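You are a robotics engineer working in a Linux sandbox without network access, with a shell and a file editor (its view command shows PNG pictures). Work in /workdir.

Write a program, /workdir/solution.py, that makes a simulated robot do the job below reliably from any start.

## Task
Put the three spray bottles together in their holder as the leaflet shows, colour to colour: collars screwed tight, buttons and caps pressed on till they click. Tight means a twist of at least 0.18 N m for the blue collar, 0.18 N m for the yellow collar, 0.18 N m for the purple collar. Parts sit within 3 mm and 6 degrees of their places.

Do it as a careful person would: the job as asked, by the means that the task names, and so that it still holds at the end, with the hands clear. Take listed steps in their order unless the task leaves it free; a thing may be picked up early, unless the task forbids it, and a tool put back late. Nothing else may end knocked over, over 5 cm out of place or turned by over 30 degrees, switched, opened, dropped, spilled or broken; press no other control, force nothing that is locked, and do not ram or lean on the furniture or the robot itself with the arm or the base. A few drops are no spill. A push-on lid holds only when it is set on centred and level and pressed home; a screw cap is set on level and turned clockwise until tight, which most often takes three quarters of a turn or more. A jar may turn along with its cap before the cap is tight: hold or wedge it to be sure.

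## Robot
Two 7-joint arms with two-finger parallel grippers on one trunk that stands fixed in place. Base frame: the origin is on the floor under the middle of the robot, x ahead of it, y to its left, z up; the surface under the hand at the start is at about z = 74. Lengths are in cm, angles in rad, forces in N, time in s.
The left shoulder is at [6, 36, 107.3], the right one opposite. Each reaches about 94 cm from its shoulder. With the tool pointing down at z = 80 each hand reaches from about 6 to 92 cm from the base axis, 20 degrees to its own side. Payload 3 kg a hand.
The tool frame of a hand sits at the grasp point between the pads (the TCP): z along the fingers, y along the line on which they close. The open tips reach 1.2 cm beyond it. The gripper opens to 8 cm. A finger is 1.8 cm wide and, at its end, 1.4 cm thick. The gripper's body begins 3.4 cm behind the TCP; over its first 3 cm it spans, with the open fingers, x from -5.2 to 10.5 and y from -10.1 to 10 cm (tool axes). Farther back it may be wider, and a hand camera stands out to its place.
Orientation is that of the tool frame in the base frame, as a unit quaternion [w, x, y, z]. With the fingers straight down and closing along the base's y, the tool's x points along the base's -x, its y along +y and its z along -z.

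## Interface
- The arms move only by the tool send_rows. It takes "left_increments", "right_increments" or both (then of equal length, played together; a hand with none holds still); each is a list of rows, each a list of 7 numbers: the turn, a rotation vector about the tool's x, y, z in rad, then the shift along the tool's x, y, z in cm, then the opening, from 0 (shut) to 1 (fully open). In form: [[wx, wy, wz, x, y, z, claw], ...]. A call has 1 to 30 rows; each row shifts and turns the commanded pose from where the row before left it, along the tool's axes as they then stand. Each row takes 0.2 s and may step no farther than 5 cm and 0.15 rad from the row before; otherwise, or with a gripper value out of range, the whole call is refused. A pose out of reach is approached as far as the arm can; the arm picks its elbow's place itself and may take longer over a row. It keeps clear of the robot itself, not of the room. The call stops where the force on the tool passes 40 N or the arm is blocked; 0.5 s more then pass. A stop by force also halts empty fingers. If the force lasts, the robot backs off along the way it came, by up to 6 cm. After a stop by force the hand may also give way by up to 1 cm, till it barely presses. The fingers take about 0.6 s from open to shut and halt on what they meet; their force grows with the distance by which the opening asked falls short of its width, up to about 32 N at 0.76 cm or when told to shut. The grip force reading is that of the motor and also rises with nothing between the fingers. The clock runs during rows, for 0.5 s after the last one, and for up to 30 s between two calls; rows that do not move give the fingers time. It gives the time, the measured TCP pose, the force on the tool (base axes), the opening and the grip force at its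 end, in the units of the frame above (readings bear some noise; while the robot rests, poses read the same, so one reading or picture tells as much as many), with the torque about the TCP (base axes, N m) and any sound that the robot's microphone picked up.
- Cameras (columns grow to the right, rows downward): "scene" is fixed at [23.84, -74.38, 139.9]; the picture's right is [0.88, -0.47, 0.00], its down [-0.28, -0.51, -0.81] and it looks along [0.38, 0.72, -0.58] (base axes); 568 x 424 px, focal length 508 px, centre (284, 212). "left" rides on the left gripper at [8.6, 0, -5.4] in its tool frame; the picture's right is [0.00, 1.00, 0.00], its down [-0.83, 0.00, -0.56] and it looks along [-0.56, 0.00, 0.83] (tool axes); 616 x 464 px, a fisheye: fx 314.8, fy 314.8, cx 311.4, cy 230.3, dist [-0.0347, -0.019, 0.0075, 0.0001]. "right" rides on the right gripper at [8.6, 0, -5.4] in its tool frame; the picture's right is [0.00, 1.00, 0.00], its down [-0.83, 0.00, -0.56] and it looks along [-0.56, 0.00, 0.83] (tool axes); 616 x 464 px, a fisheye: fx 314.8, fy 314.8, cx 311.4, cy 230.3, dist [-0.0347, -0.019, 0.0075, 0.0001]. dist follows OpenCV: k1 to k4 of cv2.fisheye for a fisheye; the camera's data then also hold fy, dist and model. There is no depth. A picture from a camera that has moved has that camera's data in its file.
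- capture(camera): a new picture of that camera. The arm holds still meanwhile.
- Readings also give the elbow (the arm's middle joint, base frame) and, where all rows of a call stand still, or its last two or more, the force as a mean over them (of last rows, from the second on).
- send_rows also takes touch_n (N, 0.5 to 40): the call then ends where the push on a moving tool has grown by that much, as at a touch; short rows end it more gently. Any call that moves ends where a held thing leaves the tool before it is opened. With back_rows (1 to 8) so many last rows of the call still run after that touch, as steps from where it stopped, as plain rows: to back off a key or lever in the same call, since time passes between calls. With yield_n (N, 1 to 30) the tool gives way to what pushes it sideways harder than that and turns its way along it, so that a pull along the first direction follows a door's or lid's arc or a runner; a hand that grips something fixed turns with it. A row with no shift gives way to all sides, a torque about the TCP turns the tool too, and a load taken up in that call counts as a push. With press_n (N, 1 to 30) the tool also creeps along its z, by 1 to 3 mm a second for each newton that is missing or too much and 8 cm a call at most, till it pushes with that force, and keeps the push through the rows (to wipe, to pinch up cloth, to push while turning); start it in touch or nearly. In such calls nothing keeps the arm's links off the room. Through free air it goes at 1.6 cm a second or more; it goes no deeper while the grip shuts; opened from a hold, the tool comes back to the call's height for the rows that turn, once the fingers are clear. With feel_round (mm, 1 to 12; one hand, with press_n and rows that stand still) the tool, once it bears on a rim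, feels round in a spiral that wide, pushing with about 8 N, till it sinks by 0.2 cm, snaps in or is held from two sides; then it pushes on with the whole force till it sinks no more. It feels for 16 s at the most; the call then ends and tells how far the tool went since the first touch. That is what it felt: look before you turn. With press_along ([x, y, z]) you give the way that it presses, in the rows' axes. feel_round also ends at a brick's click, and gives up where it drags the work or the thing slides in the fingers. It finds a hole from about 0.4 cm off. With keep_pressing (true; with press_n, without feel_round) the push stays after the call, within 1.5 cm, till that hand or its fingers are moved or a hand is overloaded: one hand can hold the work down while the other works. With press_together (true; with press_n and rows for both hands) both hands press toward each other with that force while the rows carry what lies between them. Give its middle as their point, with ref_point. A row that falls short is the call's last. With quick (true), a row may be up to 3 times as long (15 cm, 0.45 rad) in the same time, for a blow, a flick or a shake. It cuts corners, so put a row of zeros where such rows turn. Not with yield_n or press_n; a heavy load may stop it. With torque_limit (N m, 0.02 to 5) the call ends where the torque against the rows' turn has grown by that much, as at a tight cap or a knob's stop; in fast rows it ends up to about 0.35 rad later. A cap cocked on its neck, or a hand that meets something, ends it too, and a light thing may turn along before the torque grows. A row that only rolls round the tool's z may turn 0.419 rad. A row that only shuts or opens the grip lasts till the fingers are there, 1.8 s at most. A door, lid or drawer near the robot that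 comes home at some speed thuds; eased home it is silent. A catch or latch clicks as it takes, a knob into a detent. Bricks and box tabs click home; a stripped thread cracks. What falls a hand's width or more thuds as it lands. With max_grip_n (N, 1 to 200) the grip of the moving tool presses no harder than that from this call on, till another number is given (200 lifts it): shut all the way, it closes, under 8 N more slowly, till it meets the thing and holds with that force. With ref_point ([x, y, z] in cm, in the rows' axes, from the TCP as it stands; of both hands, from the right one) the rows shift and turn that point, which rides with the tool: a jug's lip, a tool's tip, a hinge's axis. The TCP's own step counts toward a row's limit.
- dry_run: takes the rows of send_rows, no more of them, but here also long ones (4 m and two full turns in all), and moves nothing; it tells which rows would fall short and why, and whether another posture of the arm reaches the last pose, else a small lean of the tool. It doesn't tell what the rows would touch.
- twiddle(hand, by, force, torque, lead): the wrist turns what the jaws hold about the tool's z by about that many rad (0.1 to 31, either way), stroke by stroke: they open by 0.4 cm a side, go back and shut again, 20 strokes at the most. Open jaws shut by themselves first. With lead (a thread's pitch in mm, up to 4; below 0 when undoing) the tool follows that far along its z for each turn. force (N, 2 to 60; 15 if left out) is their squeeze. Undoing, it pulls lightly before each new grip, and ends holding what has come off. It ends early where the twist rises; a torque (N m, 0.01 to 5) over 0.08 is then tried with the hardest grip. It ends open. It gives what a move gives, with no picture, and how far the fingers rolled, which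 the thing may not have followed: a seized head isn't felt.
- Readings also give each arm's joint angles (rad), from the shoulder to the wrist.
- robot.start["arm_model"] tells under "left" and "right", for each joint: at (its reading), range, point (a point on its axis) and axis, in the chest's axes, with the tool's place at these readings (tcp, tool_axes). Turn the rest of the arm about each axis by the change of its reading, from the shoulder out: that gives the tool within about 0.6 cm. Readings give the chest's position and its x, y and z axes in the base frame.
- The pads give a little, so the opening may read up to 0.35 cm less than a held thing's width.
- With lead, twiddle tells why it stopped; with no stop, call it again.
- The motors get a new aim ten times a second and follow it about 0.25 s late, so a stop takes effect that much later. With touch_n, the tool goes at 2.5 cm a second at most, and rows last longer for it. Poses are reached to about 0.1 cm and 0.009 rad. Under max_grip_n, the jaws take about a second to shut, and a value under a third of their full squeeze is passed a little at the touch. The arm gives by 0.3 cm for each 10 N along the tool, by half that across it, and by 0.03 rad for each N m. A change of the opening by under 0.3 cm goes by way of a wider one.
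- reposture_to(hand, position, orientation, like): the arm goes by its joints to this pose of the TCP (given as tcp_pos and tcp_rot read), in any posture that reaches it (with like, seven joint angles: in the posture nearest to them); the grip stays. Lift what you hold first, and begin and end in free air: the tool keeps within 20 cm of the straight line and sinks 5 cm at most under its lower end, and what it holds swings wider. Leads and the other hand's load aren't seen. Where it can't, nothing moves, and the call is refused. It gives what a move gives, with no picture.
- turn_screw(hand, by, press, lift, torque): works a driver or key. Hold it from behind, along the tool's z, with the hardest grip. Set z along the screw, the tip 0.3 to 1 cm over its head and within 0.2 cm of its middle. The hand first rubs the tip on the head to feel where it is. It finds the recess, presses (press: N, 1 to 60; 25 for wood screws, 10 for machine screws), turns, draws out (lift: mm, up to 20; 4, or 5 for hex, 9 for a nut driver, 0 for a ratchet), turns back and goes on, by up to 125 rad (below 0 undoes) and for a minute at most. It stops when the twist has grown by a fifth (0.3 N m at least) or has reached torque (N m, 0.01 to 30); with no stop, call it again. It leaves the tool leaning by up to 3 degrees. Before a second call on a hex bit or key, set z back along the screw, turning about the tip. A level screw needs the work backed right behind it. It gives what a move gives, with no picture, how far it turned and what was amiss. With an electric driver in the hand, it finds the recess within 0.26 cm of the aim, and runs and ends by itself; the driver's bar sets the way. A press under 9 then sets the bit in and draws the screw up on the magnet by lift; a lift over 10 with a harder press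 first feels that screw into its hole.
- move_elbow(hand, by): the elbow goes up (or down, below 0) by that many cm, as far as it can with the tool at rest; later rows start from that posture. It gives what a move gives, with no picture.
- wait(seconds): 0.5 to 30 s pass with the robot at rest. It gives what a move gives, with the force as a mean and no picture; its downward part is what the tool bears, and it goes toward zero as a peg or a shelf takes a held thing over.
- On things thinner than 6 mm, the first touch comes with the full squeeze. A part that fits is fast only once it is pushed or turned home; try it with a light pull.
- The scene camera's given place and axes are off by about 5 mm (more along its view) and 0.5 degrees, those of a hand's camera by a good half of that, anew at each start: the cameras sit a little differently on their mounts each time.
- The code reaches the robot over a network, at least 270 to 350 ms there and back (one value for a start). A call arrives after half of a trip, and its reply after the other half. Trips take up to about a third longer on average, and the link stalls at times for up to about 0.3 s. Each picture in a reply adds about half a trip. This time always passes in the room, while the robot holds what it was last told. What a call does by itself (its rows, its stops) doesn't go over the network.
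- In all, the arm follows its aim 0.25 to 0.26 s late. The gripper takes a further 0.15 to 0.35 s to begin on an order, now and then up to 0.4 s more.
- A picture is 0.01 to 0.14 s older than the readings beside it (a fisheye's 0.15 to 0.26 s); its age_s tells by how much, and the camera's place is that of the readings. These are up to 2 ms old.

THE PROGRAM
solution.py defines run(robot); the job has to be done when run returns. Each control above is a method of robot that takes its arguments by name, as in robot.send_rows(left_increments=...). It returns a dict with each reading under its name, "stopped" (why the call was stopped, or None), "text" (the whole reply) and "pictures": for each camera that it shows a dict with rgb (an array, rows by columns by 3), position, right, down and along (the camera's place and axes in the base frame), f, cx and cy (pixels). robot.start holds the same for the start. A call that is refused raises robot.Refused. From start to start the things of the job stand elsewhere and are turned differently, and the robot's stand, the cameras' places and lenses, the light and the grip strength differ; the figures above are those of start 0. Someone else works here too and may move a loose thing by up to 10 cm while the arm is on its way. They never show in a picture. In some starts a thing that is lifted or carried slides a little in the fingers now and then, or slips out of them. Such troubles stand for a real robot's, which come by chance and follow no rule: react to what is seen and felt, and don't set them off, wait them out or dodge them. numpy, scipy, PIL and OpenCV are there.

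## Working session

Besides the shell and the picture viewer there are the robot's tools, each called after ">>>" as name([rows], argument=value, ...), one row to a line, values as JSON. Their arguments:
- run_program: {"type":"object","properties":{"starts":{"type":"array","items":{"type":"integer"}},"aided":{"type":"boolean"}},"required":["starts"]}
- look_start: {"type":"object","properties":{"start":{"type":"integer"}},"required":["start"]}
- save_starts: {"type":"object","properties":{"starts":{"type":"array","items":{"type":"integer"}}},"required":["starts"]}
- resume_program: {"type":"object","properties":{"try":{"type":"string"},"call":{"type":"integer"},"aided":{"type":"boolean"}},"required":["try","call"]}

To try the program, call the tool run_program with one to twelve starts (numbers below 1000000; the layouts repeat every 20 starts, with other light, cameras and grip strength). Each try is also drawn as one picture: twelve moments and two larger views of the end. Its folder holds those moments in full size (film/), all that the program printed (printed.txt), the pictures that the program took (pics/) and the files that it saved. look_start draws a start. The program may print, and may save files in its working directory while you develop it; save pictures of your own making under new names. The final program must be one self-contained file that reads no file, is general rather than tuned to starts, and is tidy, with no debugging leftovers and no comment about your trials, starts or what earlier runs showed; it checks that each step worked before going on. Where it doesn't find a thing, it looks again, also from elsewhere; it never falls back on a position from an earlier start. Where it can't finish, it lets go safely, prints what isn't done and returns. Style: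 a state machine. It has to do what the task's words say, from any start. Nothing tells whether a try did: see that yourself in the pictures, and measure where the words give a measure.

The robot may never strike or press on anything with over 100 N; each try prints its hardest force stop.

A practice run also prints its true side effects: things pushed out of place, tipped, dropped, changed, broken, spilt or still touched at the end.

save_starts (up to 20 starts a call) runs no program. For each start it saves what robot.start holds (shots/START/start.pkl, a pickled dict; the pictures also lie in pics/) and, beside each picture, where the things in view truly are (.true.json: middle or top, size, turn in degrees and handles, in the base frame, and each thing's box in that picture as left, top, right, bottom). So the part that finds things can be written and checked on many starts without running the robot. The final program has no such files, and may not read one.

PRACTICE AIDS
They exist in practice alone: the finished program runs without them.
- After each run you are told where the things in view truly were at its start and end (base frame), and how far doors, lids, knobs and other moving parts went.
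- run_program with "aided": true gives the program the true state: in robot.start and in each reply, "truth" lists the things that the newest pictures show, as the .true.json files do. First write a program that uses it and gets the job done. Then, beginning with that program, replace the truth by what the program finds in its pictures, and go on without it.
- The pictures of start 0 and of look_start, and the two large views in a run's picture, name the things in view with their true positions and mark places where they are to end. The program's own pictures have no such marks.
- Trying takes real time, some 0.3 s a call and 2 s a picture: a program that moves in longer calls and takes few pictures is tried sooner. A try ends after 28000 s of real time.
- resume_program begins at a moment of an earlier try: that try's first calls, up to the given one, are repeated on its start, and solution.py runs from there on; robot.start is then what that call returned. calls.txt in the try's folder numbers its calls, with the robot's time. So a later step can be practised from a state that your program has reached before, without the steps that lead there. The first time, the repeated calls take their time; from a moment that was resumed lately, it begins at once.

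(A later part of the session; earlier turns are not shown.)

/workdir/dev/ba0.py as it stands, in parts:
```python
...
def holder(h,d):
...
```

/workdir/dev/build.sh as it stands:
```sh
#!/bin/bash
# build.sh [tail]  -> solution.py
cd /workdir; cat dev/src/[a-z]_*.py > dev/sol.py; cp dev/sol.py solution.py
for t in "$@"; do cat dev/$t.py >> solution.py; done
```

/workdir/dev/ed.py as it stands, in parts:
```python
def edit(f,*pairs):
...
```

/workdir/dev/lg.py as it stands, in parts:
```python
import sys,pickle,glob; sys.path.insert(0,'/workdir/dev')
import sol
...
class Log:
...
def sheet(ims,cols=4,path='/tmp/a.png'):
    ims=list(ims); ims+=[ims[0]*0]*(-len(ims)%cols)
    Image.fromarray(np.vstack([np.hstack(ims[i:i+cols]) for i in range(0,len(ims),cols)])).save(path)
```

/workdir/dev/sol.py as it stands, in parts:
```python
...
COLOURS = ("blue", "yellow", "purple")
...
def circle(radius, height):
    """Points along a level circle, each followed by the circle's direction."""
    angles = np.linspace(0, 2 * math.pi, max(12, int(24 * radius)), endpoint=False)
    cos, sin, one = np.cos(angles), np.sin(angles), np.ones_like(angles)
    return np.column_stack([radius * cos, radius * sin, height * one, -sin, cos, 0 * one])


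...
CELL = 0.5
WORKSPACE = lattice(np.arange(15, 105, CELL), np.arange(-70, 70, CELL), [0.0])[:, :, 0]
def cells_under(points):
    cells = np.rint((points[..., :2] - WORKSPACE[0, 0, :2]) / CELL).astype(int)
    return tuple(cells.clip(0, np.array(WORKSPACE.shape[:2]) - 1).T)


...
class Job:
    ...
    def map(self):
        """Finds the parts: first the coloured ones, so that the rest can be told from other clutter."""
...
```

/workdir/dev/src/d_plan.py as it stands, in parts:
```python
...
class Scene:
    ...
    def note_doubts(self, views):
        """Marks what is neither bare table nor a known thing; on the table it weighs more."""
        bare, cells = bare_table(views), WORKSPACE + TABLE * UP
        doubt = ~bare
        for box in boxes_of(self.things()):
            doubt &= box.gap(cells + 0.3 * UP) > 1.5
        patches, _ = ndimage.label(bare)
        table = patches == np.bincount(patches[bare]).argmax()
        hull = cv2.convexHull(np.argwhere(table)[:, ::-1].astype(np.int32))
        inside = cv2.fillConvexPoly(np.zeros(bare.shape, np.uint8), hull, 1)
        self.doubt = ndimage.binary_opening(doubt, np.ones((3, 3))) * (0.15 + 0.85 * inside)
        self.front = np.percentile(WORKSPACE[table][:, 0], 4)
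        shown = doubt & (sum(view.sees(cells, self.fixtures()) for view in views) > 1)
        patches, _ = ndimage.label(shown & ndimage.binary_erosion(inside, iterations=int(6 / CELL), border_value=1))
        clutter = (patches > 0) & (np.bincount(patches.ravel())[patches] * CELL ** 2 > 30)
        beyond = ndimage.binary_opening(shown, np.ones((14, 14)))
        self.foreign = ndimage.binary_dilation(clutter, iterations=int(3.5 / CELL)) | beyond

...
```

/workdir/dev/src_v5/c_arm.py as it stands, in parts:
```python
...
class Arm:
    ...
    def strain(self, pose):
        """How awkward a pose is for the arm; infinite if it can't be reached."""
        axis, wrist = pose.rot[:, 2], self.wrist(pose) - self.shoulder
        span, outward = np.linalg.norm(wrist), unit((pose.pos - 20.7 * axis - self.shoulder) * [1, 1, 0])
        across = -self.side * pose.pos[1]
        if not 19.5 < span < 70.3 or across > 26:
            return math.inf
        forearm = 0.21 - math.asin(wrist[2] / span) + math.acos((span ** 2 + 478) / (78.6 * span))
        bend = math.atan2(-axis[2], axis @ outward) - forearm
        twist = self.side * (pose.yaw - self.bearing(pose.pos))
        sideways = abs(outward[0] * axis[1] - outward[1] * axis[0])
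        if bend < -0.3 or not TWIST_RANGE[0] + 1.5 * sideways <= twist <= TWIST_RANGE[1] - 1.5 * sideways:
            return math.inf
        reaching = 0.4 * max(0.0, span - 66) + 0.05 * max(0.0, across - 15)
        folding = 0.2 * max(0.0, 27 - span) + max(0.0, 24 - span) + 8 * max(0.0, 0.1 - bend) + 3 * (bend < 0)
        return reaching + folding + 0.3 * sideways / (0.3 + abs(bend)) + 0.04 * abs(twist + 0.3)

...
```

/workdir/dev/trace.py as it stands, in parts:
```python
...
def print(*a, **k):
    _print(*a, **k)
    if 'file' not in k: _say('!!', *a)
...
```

```bash
cd /workdir; sed -n '712,800p' runs/029_start167/trace.txt | cut -c1-260; tail -12 runs/029_start167/trace.txt | cut -c1-260
```

```text
   fallen button 3 24.0 [43.37  1.86 75.72] ax [-0. -0. -1.] 0.57 | [21.61  6.56 74.75] ax [-0.07 -1.   -0.  ] 0.55 | [21.65 22.11 74.75] ax [-0.01  1.   -0.  ] 0.53 |
   r446 t=1168.7 n=6 p=[48.07  4.1  87.1 ] y=3.59 pt=-0.15 w=8.02 f=[-0.7 -0.4  0.4] mz=-0.03 q35=0.3,-0.1
   look #121 call 447 TRUE [43.8, -3.6, 86.6] foot 85.8 yaw 57.0 tilt 0
   r448 t=1170.3 n=1 p=[48.08  4.03 91.  ] y=3.59 pt=-0.15 w=8.02 f=[ 0.6 -0.4 -0.5] mz=0.0 q35=0.4,-0.1
   r449 t=1173.8 n=13 p=[42.36  2.73 87.98] y=2.19 pt=0.35 w=8.02 f=[-0.8 -0.4  0.7] mz=0.02 q35=0.1,-0.5
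   look #122 call 450 TRUE [43.8, -3.6, 86.6] foot 85.8 yaw 57.0 tilt 0
   r451 t=1177.9 n=13 p=[46.36  4.82 87.43] y=0.79 pt=0.60 w=8.02 f=[ 0.  -0.2  0.3] mz=0.05 q35=0.0,-0.0
   look #123 call 452 TRUE [43.8, -3.6, 86.6] foot 85.8 yaw 57.0 tilt 0
   r453 t=1179.6 n=1 p=[46.3   4.7  90.38] y=0.79 pt=0.60 w=8.02 f=[-0.2  0.1 -0.9] mz=-0.01 q35=-0.0,0.0
   r454 t=1183.0 n=13 p=[39.2   4.21 87.11] y=-0.51 pt=-0.15 w=8.02 f=[-0.1 -0.4  0.3] mz=0.01 q35=-0.2,-0.2
   look #124 call 455 TRUE [43.8, -3.6, 86.6] foot 85.8 yaw 57.0 tilt 0
   fallen button 4 6.0
   r456 t=1190.8 n=30 p=[28.09  8.95 87.17] y=2.98 pt=-0.15 w=8.02 f=[1.1 0.2 0.1] mz=0.01 q35=0.6,-0.0
   r457 t=1193.7 n=10 p=[24.68 10.4  86.05] y=4.02 pt=-0.15 w=8.02 f=[-0.6  0.9  0.1] mz=-0.02 q35=0.7,-0.3
   look #125 call 458 TRUE [43.8, -3.6, 86.6] foot 85.8 yaw 57.0 tilt 0
   r459 t=1197.6 n=13 p=[25.89  4.09 86.02] y=2.61 pt=-0.15 w=8.02 f=[-0.4 -0.9  0.5] mz=0.04 q35=0.6,0.1
   look #126 call 460 TRUE [43.8, -3.6, 86.6] foot 85.8 yaw 57.0 tilt 0
   r461 t=1201.6 n=13 p=[19.91  1.87 86.21] y=1.23 pt=-0.15 w=8.02 f=[ 0.2 -0.1  0.1] mz=-0.01 q35=0.6,-0.0
   look #127 call 462 TRUE [43.8, -3.6, 86.6] foot 85.8 yaw 57.0 tilt 0
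   r463 t=1205.7 n=13 p=[16.75  6.92 85.9 ] y=-0.09 pt=-0.15 w=8.02 f=[-0.1 -0.3 -0.1] mz=0.0 q35=0.5,-0.5
   look #128 call 464 TRUE [43.8, -3.6, 86.6] foot 85.8 yaw 57.0 tilt 0
   fallen button 4 6.0
   r465 t=1207.6 n=1 p=[16.66  6.97 86.92] y=-0.09 pt=-0.15 w=8.02 f=[-0.2 -0.6 -0.7] mz=0.01 q35=0.5,-0.4
   r466 t=1214.6 n=30 p=[21.78 20.88 87.07] y=3.42 pt=0.06 w=8.02 f=[ 0.7  0.3 -0.2] mz=0.01 q35=0.9,-0.8
   r467 t=1216.9 n=7 p=[22.81 23.75 86.97] y=4.11 pt=0.10 w=8.02 f=[ 0.2  0.5 -0.1] mz=-0.06 q35=1.0,-0.9
   look #129 call 468 TRUE [43.8, -3.6, 86.6] foot 85.8 yaw 57.0 tilt 0
   r469 t=1220.8 n=13 p=[26.06 20.17 86.1 ] y=2.71 pt=-0.15 w=8.02 f=[ 0.1 -0.4  0.4] mz=-0.01 q35=0.9,-0.6
   look #130 call 470 TRUE [43.8, -3.6, 86.6] foot 85.8 yaw 57.0 tilt 0
   r471 t=1225.0 n=13 p=[20.41 17.28 86.11] y=1.31 pt=-0.15 w=8.02 f=[-1.1 -0.8  0.7] mz=0.02 q35=0.5,-0.4
   look #131 call 472 TRUE [43.8, -3.6, 86.6] foot 85.8 yaw 57.0 tilt 0
   r473 t=1228.2 n=12 p=[17.99 20.3  86.08] y=0.47 pt=-0.15 w=8.02 f=[ 0.1 -0.7 -0.1] mz=-0.01 q35=0.3,-0.5 right hand out of reach, approached as far as the arm can: row 8 (row 8: the arm would meet the other arm; sho
!! look: the arm fell short
   look #132 call 474 TRUE [43.8, -3.6, 86.6] foot 85.8 yaw 57.0 tilt 0
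   fallen button 4 6.0
   r475 t=1230.2 n=3 p=[18.1  20.33 90.6 ] y=0.48 pt=-0.15 w=8.02 f=[-0.5  0.8  0.4] mz=0.01 q35=0.3,-0.4 right hand out of reach, approached as far as the arm can: row 2 (row 2: the arm would meet the other arm; sho
   r476 t=1231.3 n=10 p=[18.09 20.3  90.71] y=0.48 pt=-0.15 w=8.02 f=[-0.3 -0.1  0.3] mz=-0.01 q35=0.3,-0.4 right hand out of reach, approached as far as the arm can: row 1 (row 1: the arm would meet the other arm; sho
!! look: the arm fell short
   look #133 call 477 TRUE [43.8, -3.6, 86.6] foot 85.8 yaw 57.0 tilt 0
   r478 t=1232.8 n=4 p=[18.09 20.3  90.7 ] y=0.48 pt=-0.15 w=8.02 f=[-0.1 -0.5 -0.5] mz=0.02 q35=0.3,-0.4 right hand out of reach, approached as far as the arm can: row 1 (row 1: the arm would meet the other arm; sho
   r479 t=1233.9 n=30 p=[18.09 20.3  90.7 ] y=0.48 pt=-0.15 w=8.02 f=[ 0.   0.  -0.7] mz=0.0 q35=0.3,-0.4 right hand out of reach, approached as far as the arm can: row 1 (row 1: the arm would meet the other arm; sho
   r480 t=1235.1 n=2 p=[18.38 17.39 90.56] y=0.45 pt=-0.14 w=8.02 f=[0.1 0.3 0.2] mz=-0.01 q35=0.3,-0.3
!! look: the arm fell short
   look #134 call 481 TRUE [43.8, -3.6, 86.6] foot 85.8 yaw 57.0 tilt 0
   r482 t=1236.8 n=4 p=[18.41 17.38 92.05] y=0.45 pt=-0.14 w=8.02 f=[ 1.  -0.8  0.7] mz=0.0 q35=0.4,-0.3 right hand out of reach, approached as far as the arm can: row 1 (row 1: the arm would meet the other arm; sho
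   r483 t=1237.9 n=30 p=[18.38 17.4  92.04] y=0.45 pt=-0.14 w=8.02 f=[-0.7 -0.9 -0.2] mz=0.0 q35=0.4,-0.3 right hand out of reach, approached as far as the arm can: row 1 (row 1: the arm would meet the other arm; sho
   r484 t=1239.1 n=2 p=[18.59 14.83 91.92] y=0.43 pt=-0.14 w=8.02 f=[-0.2 -0.3 -0.1] mz=-0.02 q35=0.4,-0.3
!! look: the arm fell short
   look #135 call 485 TRUE [43.8, -3.6, 86.6] foot 85.8 yaw 57.0 tilt 0
   seated [ 43.78 -20.48  85.83] 0.00
   fallen button 3 24.0 [19.19 35.88 74.75] ax [-0.09  1.    0.  ] 0.55 | [16.48 33.6  75.87] ax [ 0.96 -0.02  0.26] 0.53 | [25.75 53.48 79.39] ax [ 0.35 -0.92  0.16] 0.48 |
   r486 t=1245.2 n=1 p=[18.55 14.73 92.53] y=0.43 pt=-0.13 w=8.02 f=[-0.4  0.2  0.6] mz=0.03 q35=0.4,-0.3
   r487 t=1246.4 n=10 p=[18.32 16.43 92.65] y=0.59 pt=-0.14 w=8.02 f=[-0.4  0.  -0.3] mz=-0.01 q35=0.4,-0.3 right hand out of reach, approached as far as the arm can: row 2 (row 2: the arm would meet the other arm; sho
!! look: the arm fell short
   look #136 call 488 TRUE [43.8, -3.6, 86.6] foot 85.8 yaw 57.0 tilt 0
   fallen button 3 6.0 [18.53 34.25 76.15] ax [-0.92 -0.   -0.4 ] 0.52 | [19.04 35.44 74.73] ax [-0. -0.  1.] 0.42 | [17.03 34.6  74.75] ax [-0.96 -0.28 -0.  ] 0.41 |
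   hollow
   r489 t=1250.2 n=1 p=[18.32 16.43 92.66] y=0.58 pt=-0.14 w=8.02 f=[-0.3  0.9 -0.4] mz=-0.01 q35=0.4,-0.3 right hand out of reach, approached as far as the arm can: row 1 (row 1: the arm would meet the other arm; sho
   r490 t=1251.2 n=9 p=[18.32 16.43 92.66] y=0.58 pt=-0.14 w=8.02 f=[ 0.2 -0.1 -0.4] mz=-0.01 q35=0.4,-0.3 right hand out of reach, approached as far as the arm can: row 1 (row 1: the arm would meet the other arm; sho
!! look: the arm fell short
   look #137 call 491 TRUE [43.8, -3.6, 86.6] foot 85.8 yaw 57.0 tilt 0
   fallen button 3 6.0 [17.08 34.55 74.75] ax [-0.9  -0.43  0.  ] 0.41 | [17.09 34.55 74.75] ax [-0.9  -0.44  0.  ] 0.39 | [19.02 35.42 74.72] ax [-0. -0.  1.] 0.39 |
   hollow top 0.09/0.47 top 0.04/0.49 top 0.06/0.50
   r492 t=1255.5 n=4 p=[18.32 16.43 92.66] y=0.58 pt=-0.14 w=8.02 f=[-0.1 -0.5  0. ] mz=0.02 q35=0.4,-0.3 right hand out of reach, approached as far as the arm can: row 1 (row 1: the arm would meet the other arm; sho
   r493 t=1256.5 n=30 p=[18.32 16.43 92.66] y=0.58 pt=-0.14 w=8.02 f=[ 0.  -0.2  0.2] mz=0.01 q35=0.4,-0.3 right hand out of reach, approached as far as the arm can: row 1 (row 1: the arm would meet the other arm; sho
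   r494 t=1257.6 n=1 p=[18.32 16.43 92.66] y=0.58 pt=-0.14 w=8.02 f=[-0.1  0.7 -0.4] mz=0.01 q35=0.4,-0.3
!! look: the arm fell short
   look #138 call 495 TRUE [43.8, -3.6, 86.6] foot 85.8 yaw 57.0 tilt 0
   r496 t=1259.2 n=4 p=[18.32 16.43 92.66] y=0.58 pt=-0.14 w=8.02 f=[1.1 0.2 0.3] mz=0.0 q35=0.4,-0.3 right hand out of reach, approached as far as the arm can: row 1 (row 1: the arm would meet the other arm; sho
   r497 t=1260.2 n=30 p=[18.32 16.43 92.66] y=0.58 pt=-0.14 w=8.02 f=[-0.2  0.2  0.1] mz=0.01 q35=0.4,-0.3 right hand out of reach, approached as far as the arm can: row 1 (row 1: the arm would meet the other arm; sho
   r498 t=1261.2 n=1 p=[18.32 16.43 92.66] y=0.58 pt=-0.14 w=8.02 f=[-0.6  1.1 -0.6] mz=0.03 q35=0.4,-0.3
!! look: the arm fell short
   look #139 call 499 TRUE [43.8, -3.6, 86.6] foot 85.8 yaw 57.0 tilt 0
   fallen button 3 6.0 [25.31 48.92 79.92] ax [ 0.4   0.85 -0.34] 0.67 | [26.52 52.13 78.29] ax [-0.18  0.98  0.08] 0.65 | [24.8  47.53 80.51] ax [ 0.38  0.85 -0.38] 0.61 |
   hollow bottom 0.14/1.00
CHOOSE [('button', 'purple')] cpu 145
INJECTED ASKEW button [25.02 48.3  80.16] cost 4.80 left yaw 0.59 pitch 0.5 home False at [25.31 48.92 80.65] [ 0.4   0.85 -0.34]
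APPROACH [('button', 'purple')] cpu 146
   r500 t=1265.7 n=4 p=[18.32 16.43 92.66] y=0.58 pt=-0.14 w=8.02 f=[ 0.4 -0.1  0.1] mz=0.01 q35=0.4,-0.3 right hand out of reach, approached as far as the arm can: row 1 (row 1: the arm would meet the other arm; sho
   r501 t=1266.8 n=30 p=[18.32 16.43 92.66] y=0.58 pt=-0.14 w=8.02 f=[0.1 0.8 0.3] mz=0.0 q35=0.4,-0.3 right hand out of reach, approached as far as the arm can: row 1 (row 1: the arm would meet the other arm; sho
   r502 t=1267.8 n=1 p=[18.32 16.43 92.66] y=0.58 pt=-0.14 w=8.02 f=[0.3 0.  0.5] mz=-0.03 q35=0.4,-0.3
!! approach: the arm fell short
RECOVER [('button', 'purple')] cpu 146
   r503 t=1269.1 n=2 p=[18.32 16.43 92.66] y=0.58 pt=-0.14 w=8.02 f=[0.3 0.  0.1] mz=0.03 q35=0.4,-0.3
   r504 t=1270.1 n=4 p=[18.32 16.43 92.66] y=0.58 pt=-0.14 w=8.02 f=[-1.  -0.3 -0.1] mz=-0.03 q35=0.4,-0.3 right hand out of reach, approached as far as the arm can: row 1 (row 1: the arm would meet the other arm; sho
CHOOSE [('button', 'purple')] cpu 146
   fetching button [25.02 48.3  80.16] cost 13.00 left yaw 1.13 pitch 0.5 home False at [25.53 49.39 80.65]
APPROACH [('button', 'purple')] cpu 146
   r505 t=1271.2 n=4 p=[18.32 16.43 92.66] y=0.58 pt=-0.14 w=8.02 f=[-0.2  0.4  0.4] mz=-0.01 q35=0.4,-0.3 right hand out of reach, approached as far as the arm can: row 1 (row 1: the arm would meet the other arm; sho
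   r506 t=1272.3 n=30 p=[18.32 16.43 92.66] y=0.58 pt=-0.14 w=8.02 f=[-0.8  0.5 -0.2] mz=-0.01 q35=0.4,-0.3 right hand out of reach, approached as far as the arm can: row 1 (row 1: the arm would meet the other arm; sho
   r611 t=1415.2 n=7 p=[ 43.79 -11.99  87.26] y=0.98 pt=-0.00 w=2.97 f=[0.  0.5 1.3] mz=0.01 q35=-0.1,0.0 touch_n=8 TOUCH
   r612 t=1417.2 n=6 p=[ 43.78 -11.96  87.14] y=0.98 pt=-0.01 w=2.97 f=[-0.9  0.3 11.7] mz=-0.01 q35=-0.1,0.0 press_n=12 heard: snap
RELEASE [('cap', 'yellow')] cpu 149
   r613 t=1419.3 n=2 p=[ 43.78 -11.97  87.16] y=0.98 pt=-0.00 w=4.08 f=[ 0.   0.4 -0.5] mz=0.02 q35=-0.1,0.0
   r614 t=1420.9 n=3 p=[ 43.72 -12.09  90.65] y=0.98 pt=-0.00 w=4.08 f=[-0.3 -0.5  0.6] mz=-0.01 q35=-0.1,-0.0
   look #148 call 615 TRUE [43.9, -12.0, 86.4] foot 84.5 yaw 162.0 tilt 0
   top_sits True yellow cap rise 0.01 tilt 0.016 sup 0.72
CHOOSE [] cpu 149
FINISH [] cpu 149
   r616 t=1423.4 n=4 p=[ 43.71 -12.06 105.99] y=0.98 pt=-0.01 w=4.08 f=[-0.6  0.2 -0.9] mz=0.0 q35=-0.0,-0.0
   r617 t=1426.8 n=12 p=[ 41.99 -52.2  106.06] y=-0.00 pt=0.01 w=7.97 f=[-1.   0.1  0.4] mz=0.05 q35=-0.4,-0.2
!! not done: button of the purple bottle: too many setbacks; cap of the purple bottle
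```

View /workdir/runs/029_start167/film.png

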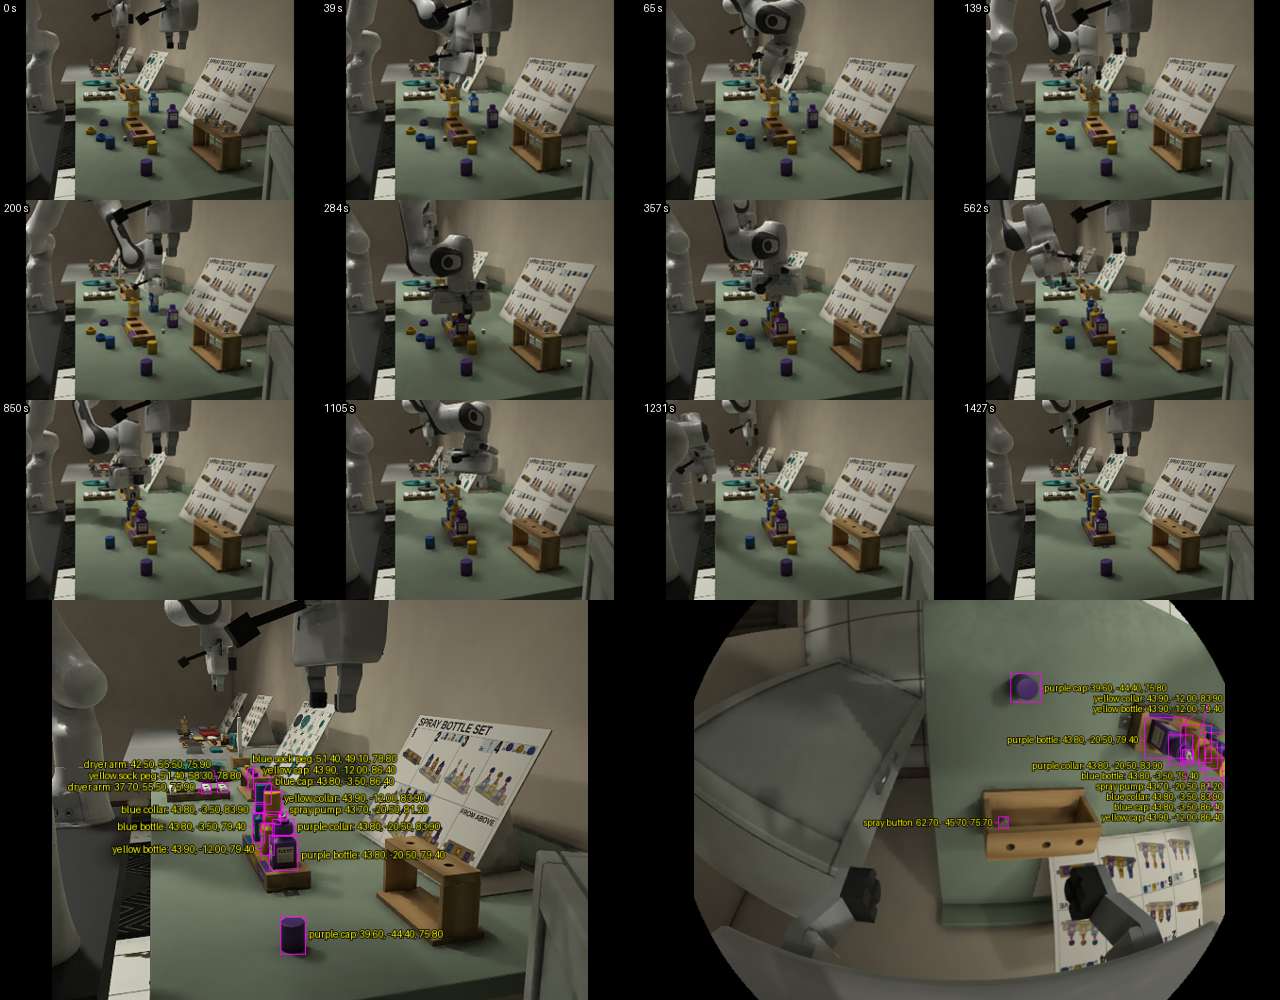

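```bash
cd /workdir/dev; cat > /tmp/e2.py <<'EOF'
import sys; sys.path.insert(0,'/workdir/dev')
from ed import edit
edit('c_arm.py',
('''        across = -self.side * pose.pos[1]
        if not 19.5 < span < 70.3 or across > 26:
''','''        across, other_shoulder = -self.side * pose.pos[1], self.shoulder * [1, -1, 1]
        if not 19.5 < span < 70.3 or across > 26 or np.linalg.norm((pose.pos - other_shoulder)[:2]) < 35:
'''))
edit('d_plan.py',
('''        beyond = ndimage.binary_opening(shown, np.ones((14, 14)))
''','''        beyond = ndimage.binary_opening(shown, np.ones((14, 14))) | (inside.cumsum(axis=0) < 3)
'''))
EOF
python /tmp/e2.py; ./build.sh trace; cat > t_foreign.py <<'EOF'
import sys; sys.path.insert(0,'/workdir/dev')
from lg import *
def one(run):
    L=Log(run); vs=[L[i] for i in range(len(L)) if L.L[i]['tag'] in('survey','calibrate','map')]
    nxt=L[len(vs)]; sc=nxt.scene; sc.note_doubts(vs)
    d=ndimage.distance_transform_edt(~sc.foreign)*CELL
    tr={}
    for v in vs:
        for t in v.truth or []:
            if t['name'].split()[-1] in ('bottle','collar','button','cap') and t['name'].split()[0] in('spray',)+COLOURS: tr[tuple(t['centre'])]=t['name']
    ds=sorted((d[cells_under(np.array(c))],c[:2]) for c in tr)
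    col=int((sc.holder.pos[1]+70)/CELL); edge=[WORKSPACE[np.argmin(sc.foreign[:,c]),0,0]-(sc.holder.pos[0]-22) for c in (col-60,col-30,col,col+40,col+80)]
    im=np.dstack([sc.foreign*255,sc.doubt*200,sc.doubt*0]).astype(np.uint8)
    for c in tr: cv2.circle(im,tuple(int(x) for x in cells_under(np.array(c))[::-1]),2,(255,255,255),-1)
    return f'{run} least {ds[:2]} edge {np.round(edge,1)}',cv2.copyMakeBorder(im[::-1,::-1].copy(),2,2,2,2,cv2.BORDER_CONSTANT,value=(0,0,255))
if __name__=='__main__':
    from multiprocessing import Pool
    runs=[f'024_start{n}' for n in range(100,110)]+[f'025_start{n}' for n in range(110,120)]
    with Pool(2) as p: R=p.map(one,runs)
    for s,_ in R: print(s)
    sheet([i for _,i in R],5)
EOF
export OMP_NUM_THREADS=1 OPENBLAS_NUM_THREADS=1; timeout 500 python t_foreign.py
```

```text
024_start100 least [(np.float64(6.5), (43.1, 3.7)), (np.float64(7.5), (43.8, -11.8))] edge [ 0.7  0.7  0.2  0.2 -0.3]
024_start101 least [(np.float64(6.18465843842649), (27.5, 1.0)), (np.float64(12.5), (29.7, -31.0))] edge [-4.8 -4.3 -3.8  0.2 -0.8]
024_start102 least [(np.float64(8.5), (30.0, 5.3)), (np.float64(9.5), (30.8, -33.6))] edge [ 0.7 -0.3 -0.3  0.2  0.2]
024_start103 least [(np.float64(2.5), (25.1, -52.6)), (np.float64(6.18465843842649), (27.3, 11.2))] edge [ 0.7  0.7  0.2 -0.3 -0.8]
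024_start104 least [(np.float64(5.0), (36.5, -26.7)), (np.float64(6.0), (37.5, 15.2))] edge [ 0.7  0.2  0.2  0.2 -1.3]
024_start105 least [(np.float64(4.5), (32.1, -42.4)), (np.float64(8.5), (35.4, -2.4))] edge [1.2 0.7 0.7 0.7 0.2]
024_start106 least [(np.float64(7.0), (38.3, -11.0)), (np.float64(8.5), (39.8, 19.1))] edge [ 0.2  0.2  0.2  0.2 -2.8]
024_start107 least [(np.float64(6.020797289396148), (27.5, -7.6)), (np.float64(9.0), (30.5, -16.0))] edge [ 0.7  0.2  0.2  0.2 -0.8]
024_start108 least [(np.float64(3.0), (29.7, -39.4)), (np.float64(8.32165848854662), (33.3, 5.2))] edge [-3.4 -4.9 -5.9 -4.9 -2.9]
024_start109 least [(np.float64(7.0), (28.3, -10.9)), (np.float64(7.0), (28.3, 7.4))] edge [ 0.7  0.2 -0.8 -0.8 -0.8]
025_start110 least [(np.float64(6.0), (32.3, 9.6)), (np.float64(8.5), (34.8, -11.2))] edge [ 0.7  0.2 -0.8  0.2  0.2]
025_start111 least [(np.float64(6.946221994724902), (32.5, -3.9)), (np.float64(7.5), (34.1, 13.1))] edge [ 0.2  0.2 -2.8  0.2 -3.8]
025_start112 least [(np.float64(5.522680508593631), (32.0, -31.6)), (np.float64(8.0), (34.5, -13.2))] edge [ 0.2  0.2 -1.8 -0.3 -3.8]
025_start113 least [(np.float64(5.0), (36.5, -21.3)), (np.float64(8.5), (40.2, 15.5))] edge [ 0.7  0.2  0.2  0.2 -1.3]
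025_start114 least [(np.float64(5.5), (27.6, -25.4)), (np.float64(7.0), (28.7, 11.4))] edge [ 0.7  0.2  0.2  0.2 -1.8]
025_start115 least [(np.float64(4.0), (54.7, -54.3)), (np.float64(11.0), (47.5, 18.2))] edge [0.2 0.2 0.2 0.2 0.2]
025_start116 least [(np.float64(6.020797289396148), (64.3, -36.1)), (np.float64(11.0), (32.7, 23.5))] edge [0.6 0.6 0.1 0.1 0.1]
025_start117 least [(np.float64(6.5), (43.0, -12.1)), (np.float64(12.0), (48.4, -14.5))] edge [ 0.7  0.2  0.2  0.2 -2.3]
025_start118 least [(np.float64(5.5), (49.0, -37.8)), (np.float64(6.5), (37.9, 30.8))] edge [ 0.2  0.2 -0.8 -1.8  0.2]
025_start119 least [(np.float64(9.5), (31.5, -35.6)), (np.float64(12.5), (31.8, 5.7))] edge [ 0.2 -0.8 -1.3 -1.3 -0.3]
```

View /tmp/a.png

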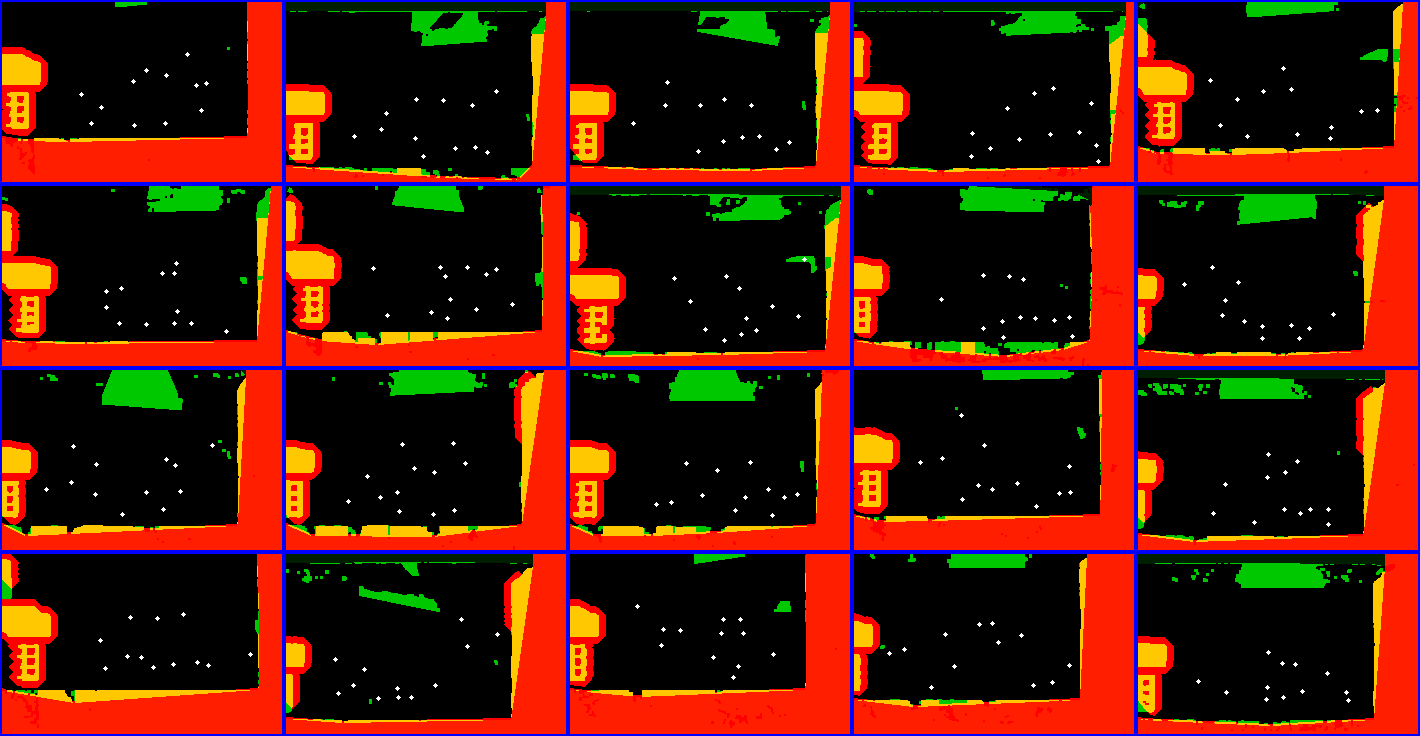

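```bash
cd /workdir; dev/build.sh trace; tail -3 solution.py
```

```text
        _say(_tb.format_exc()); raise
    finally:
        _pickle.dump(_LOG, open('log.pkl', 'wb'))
```

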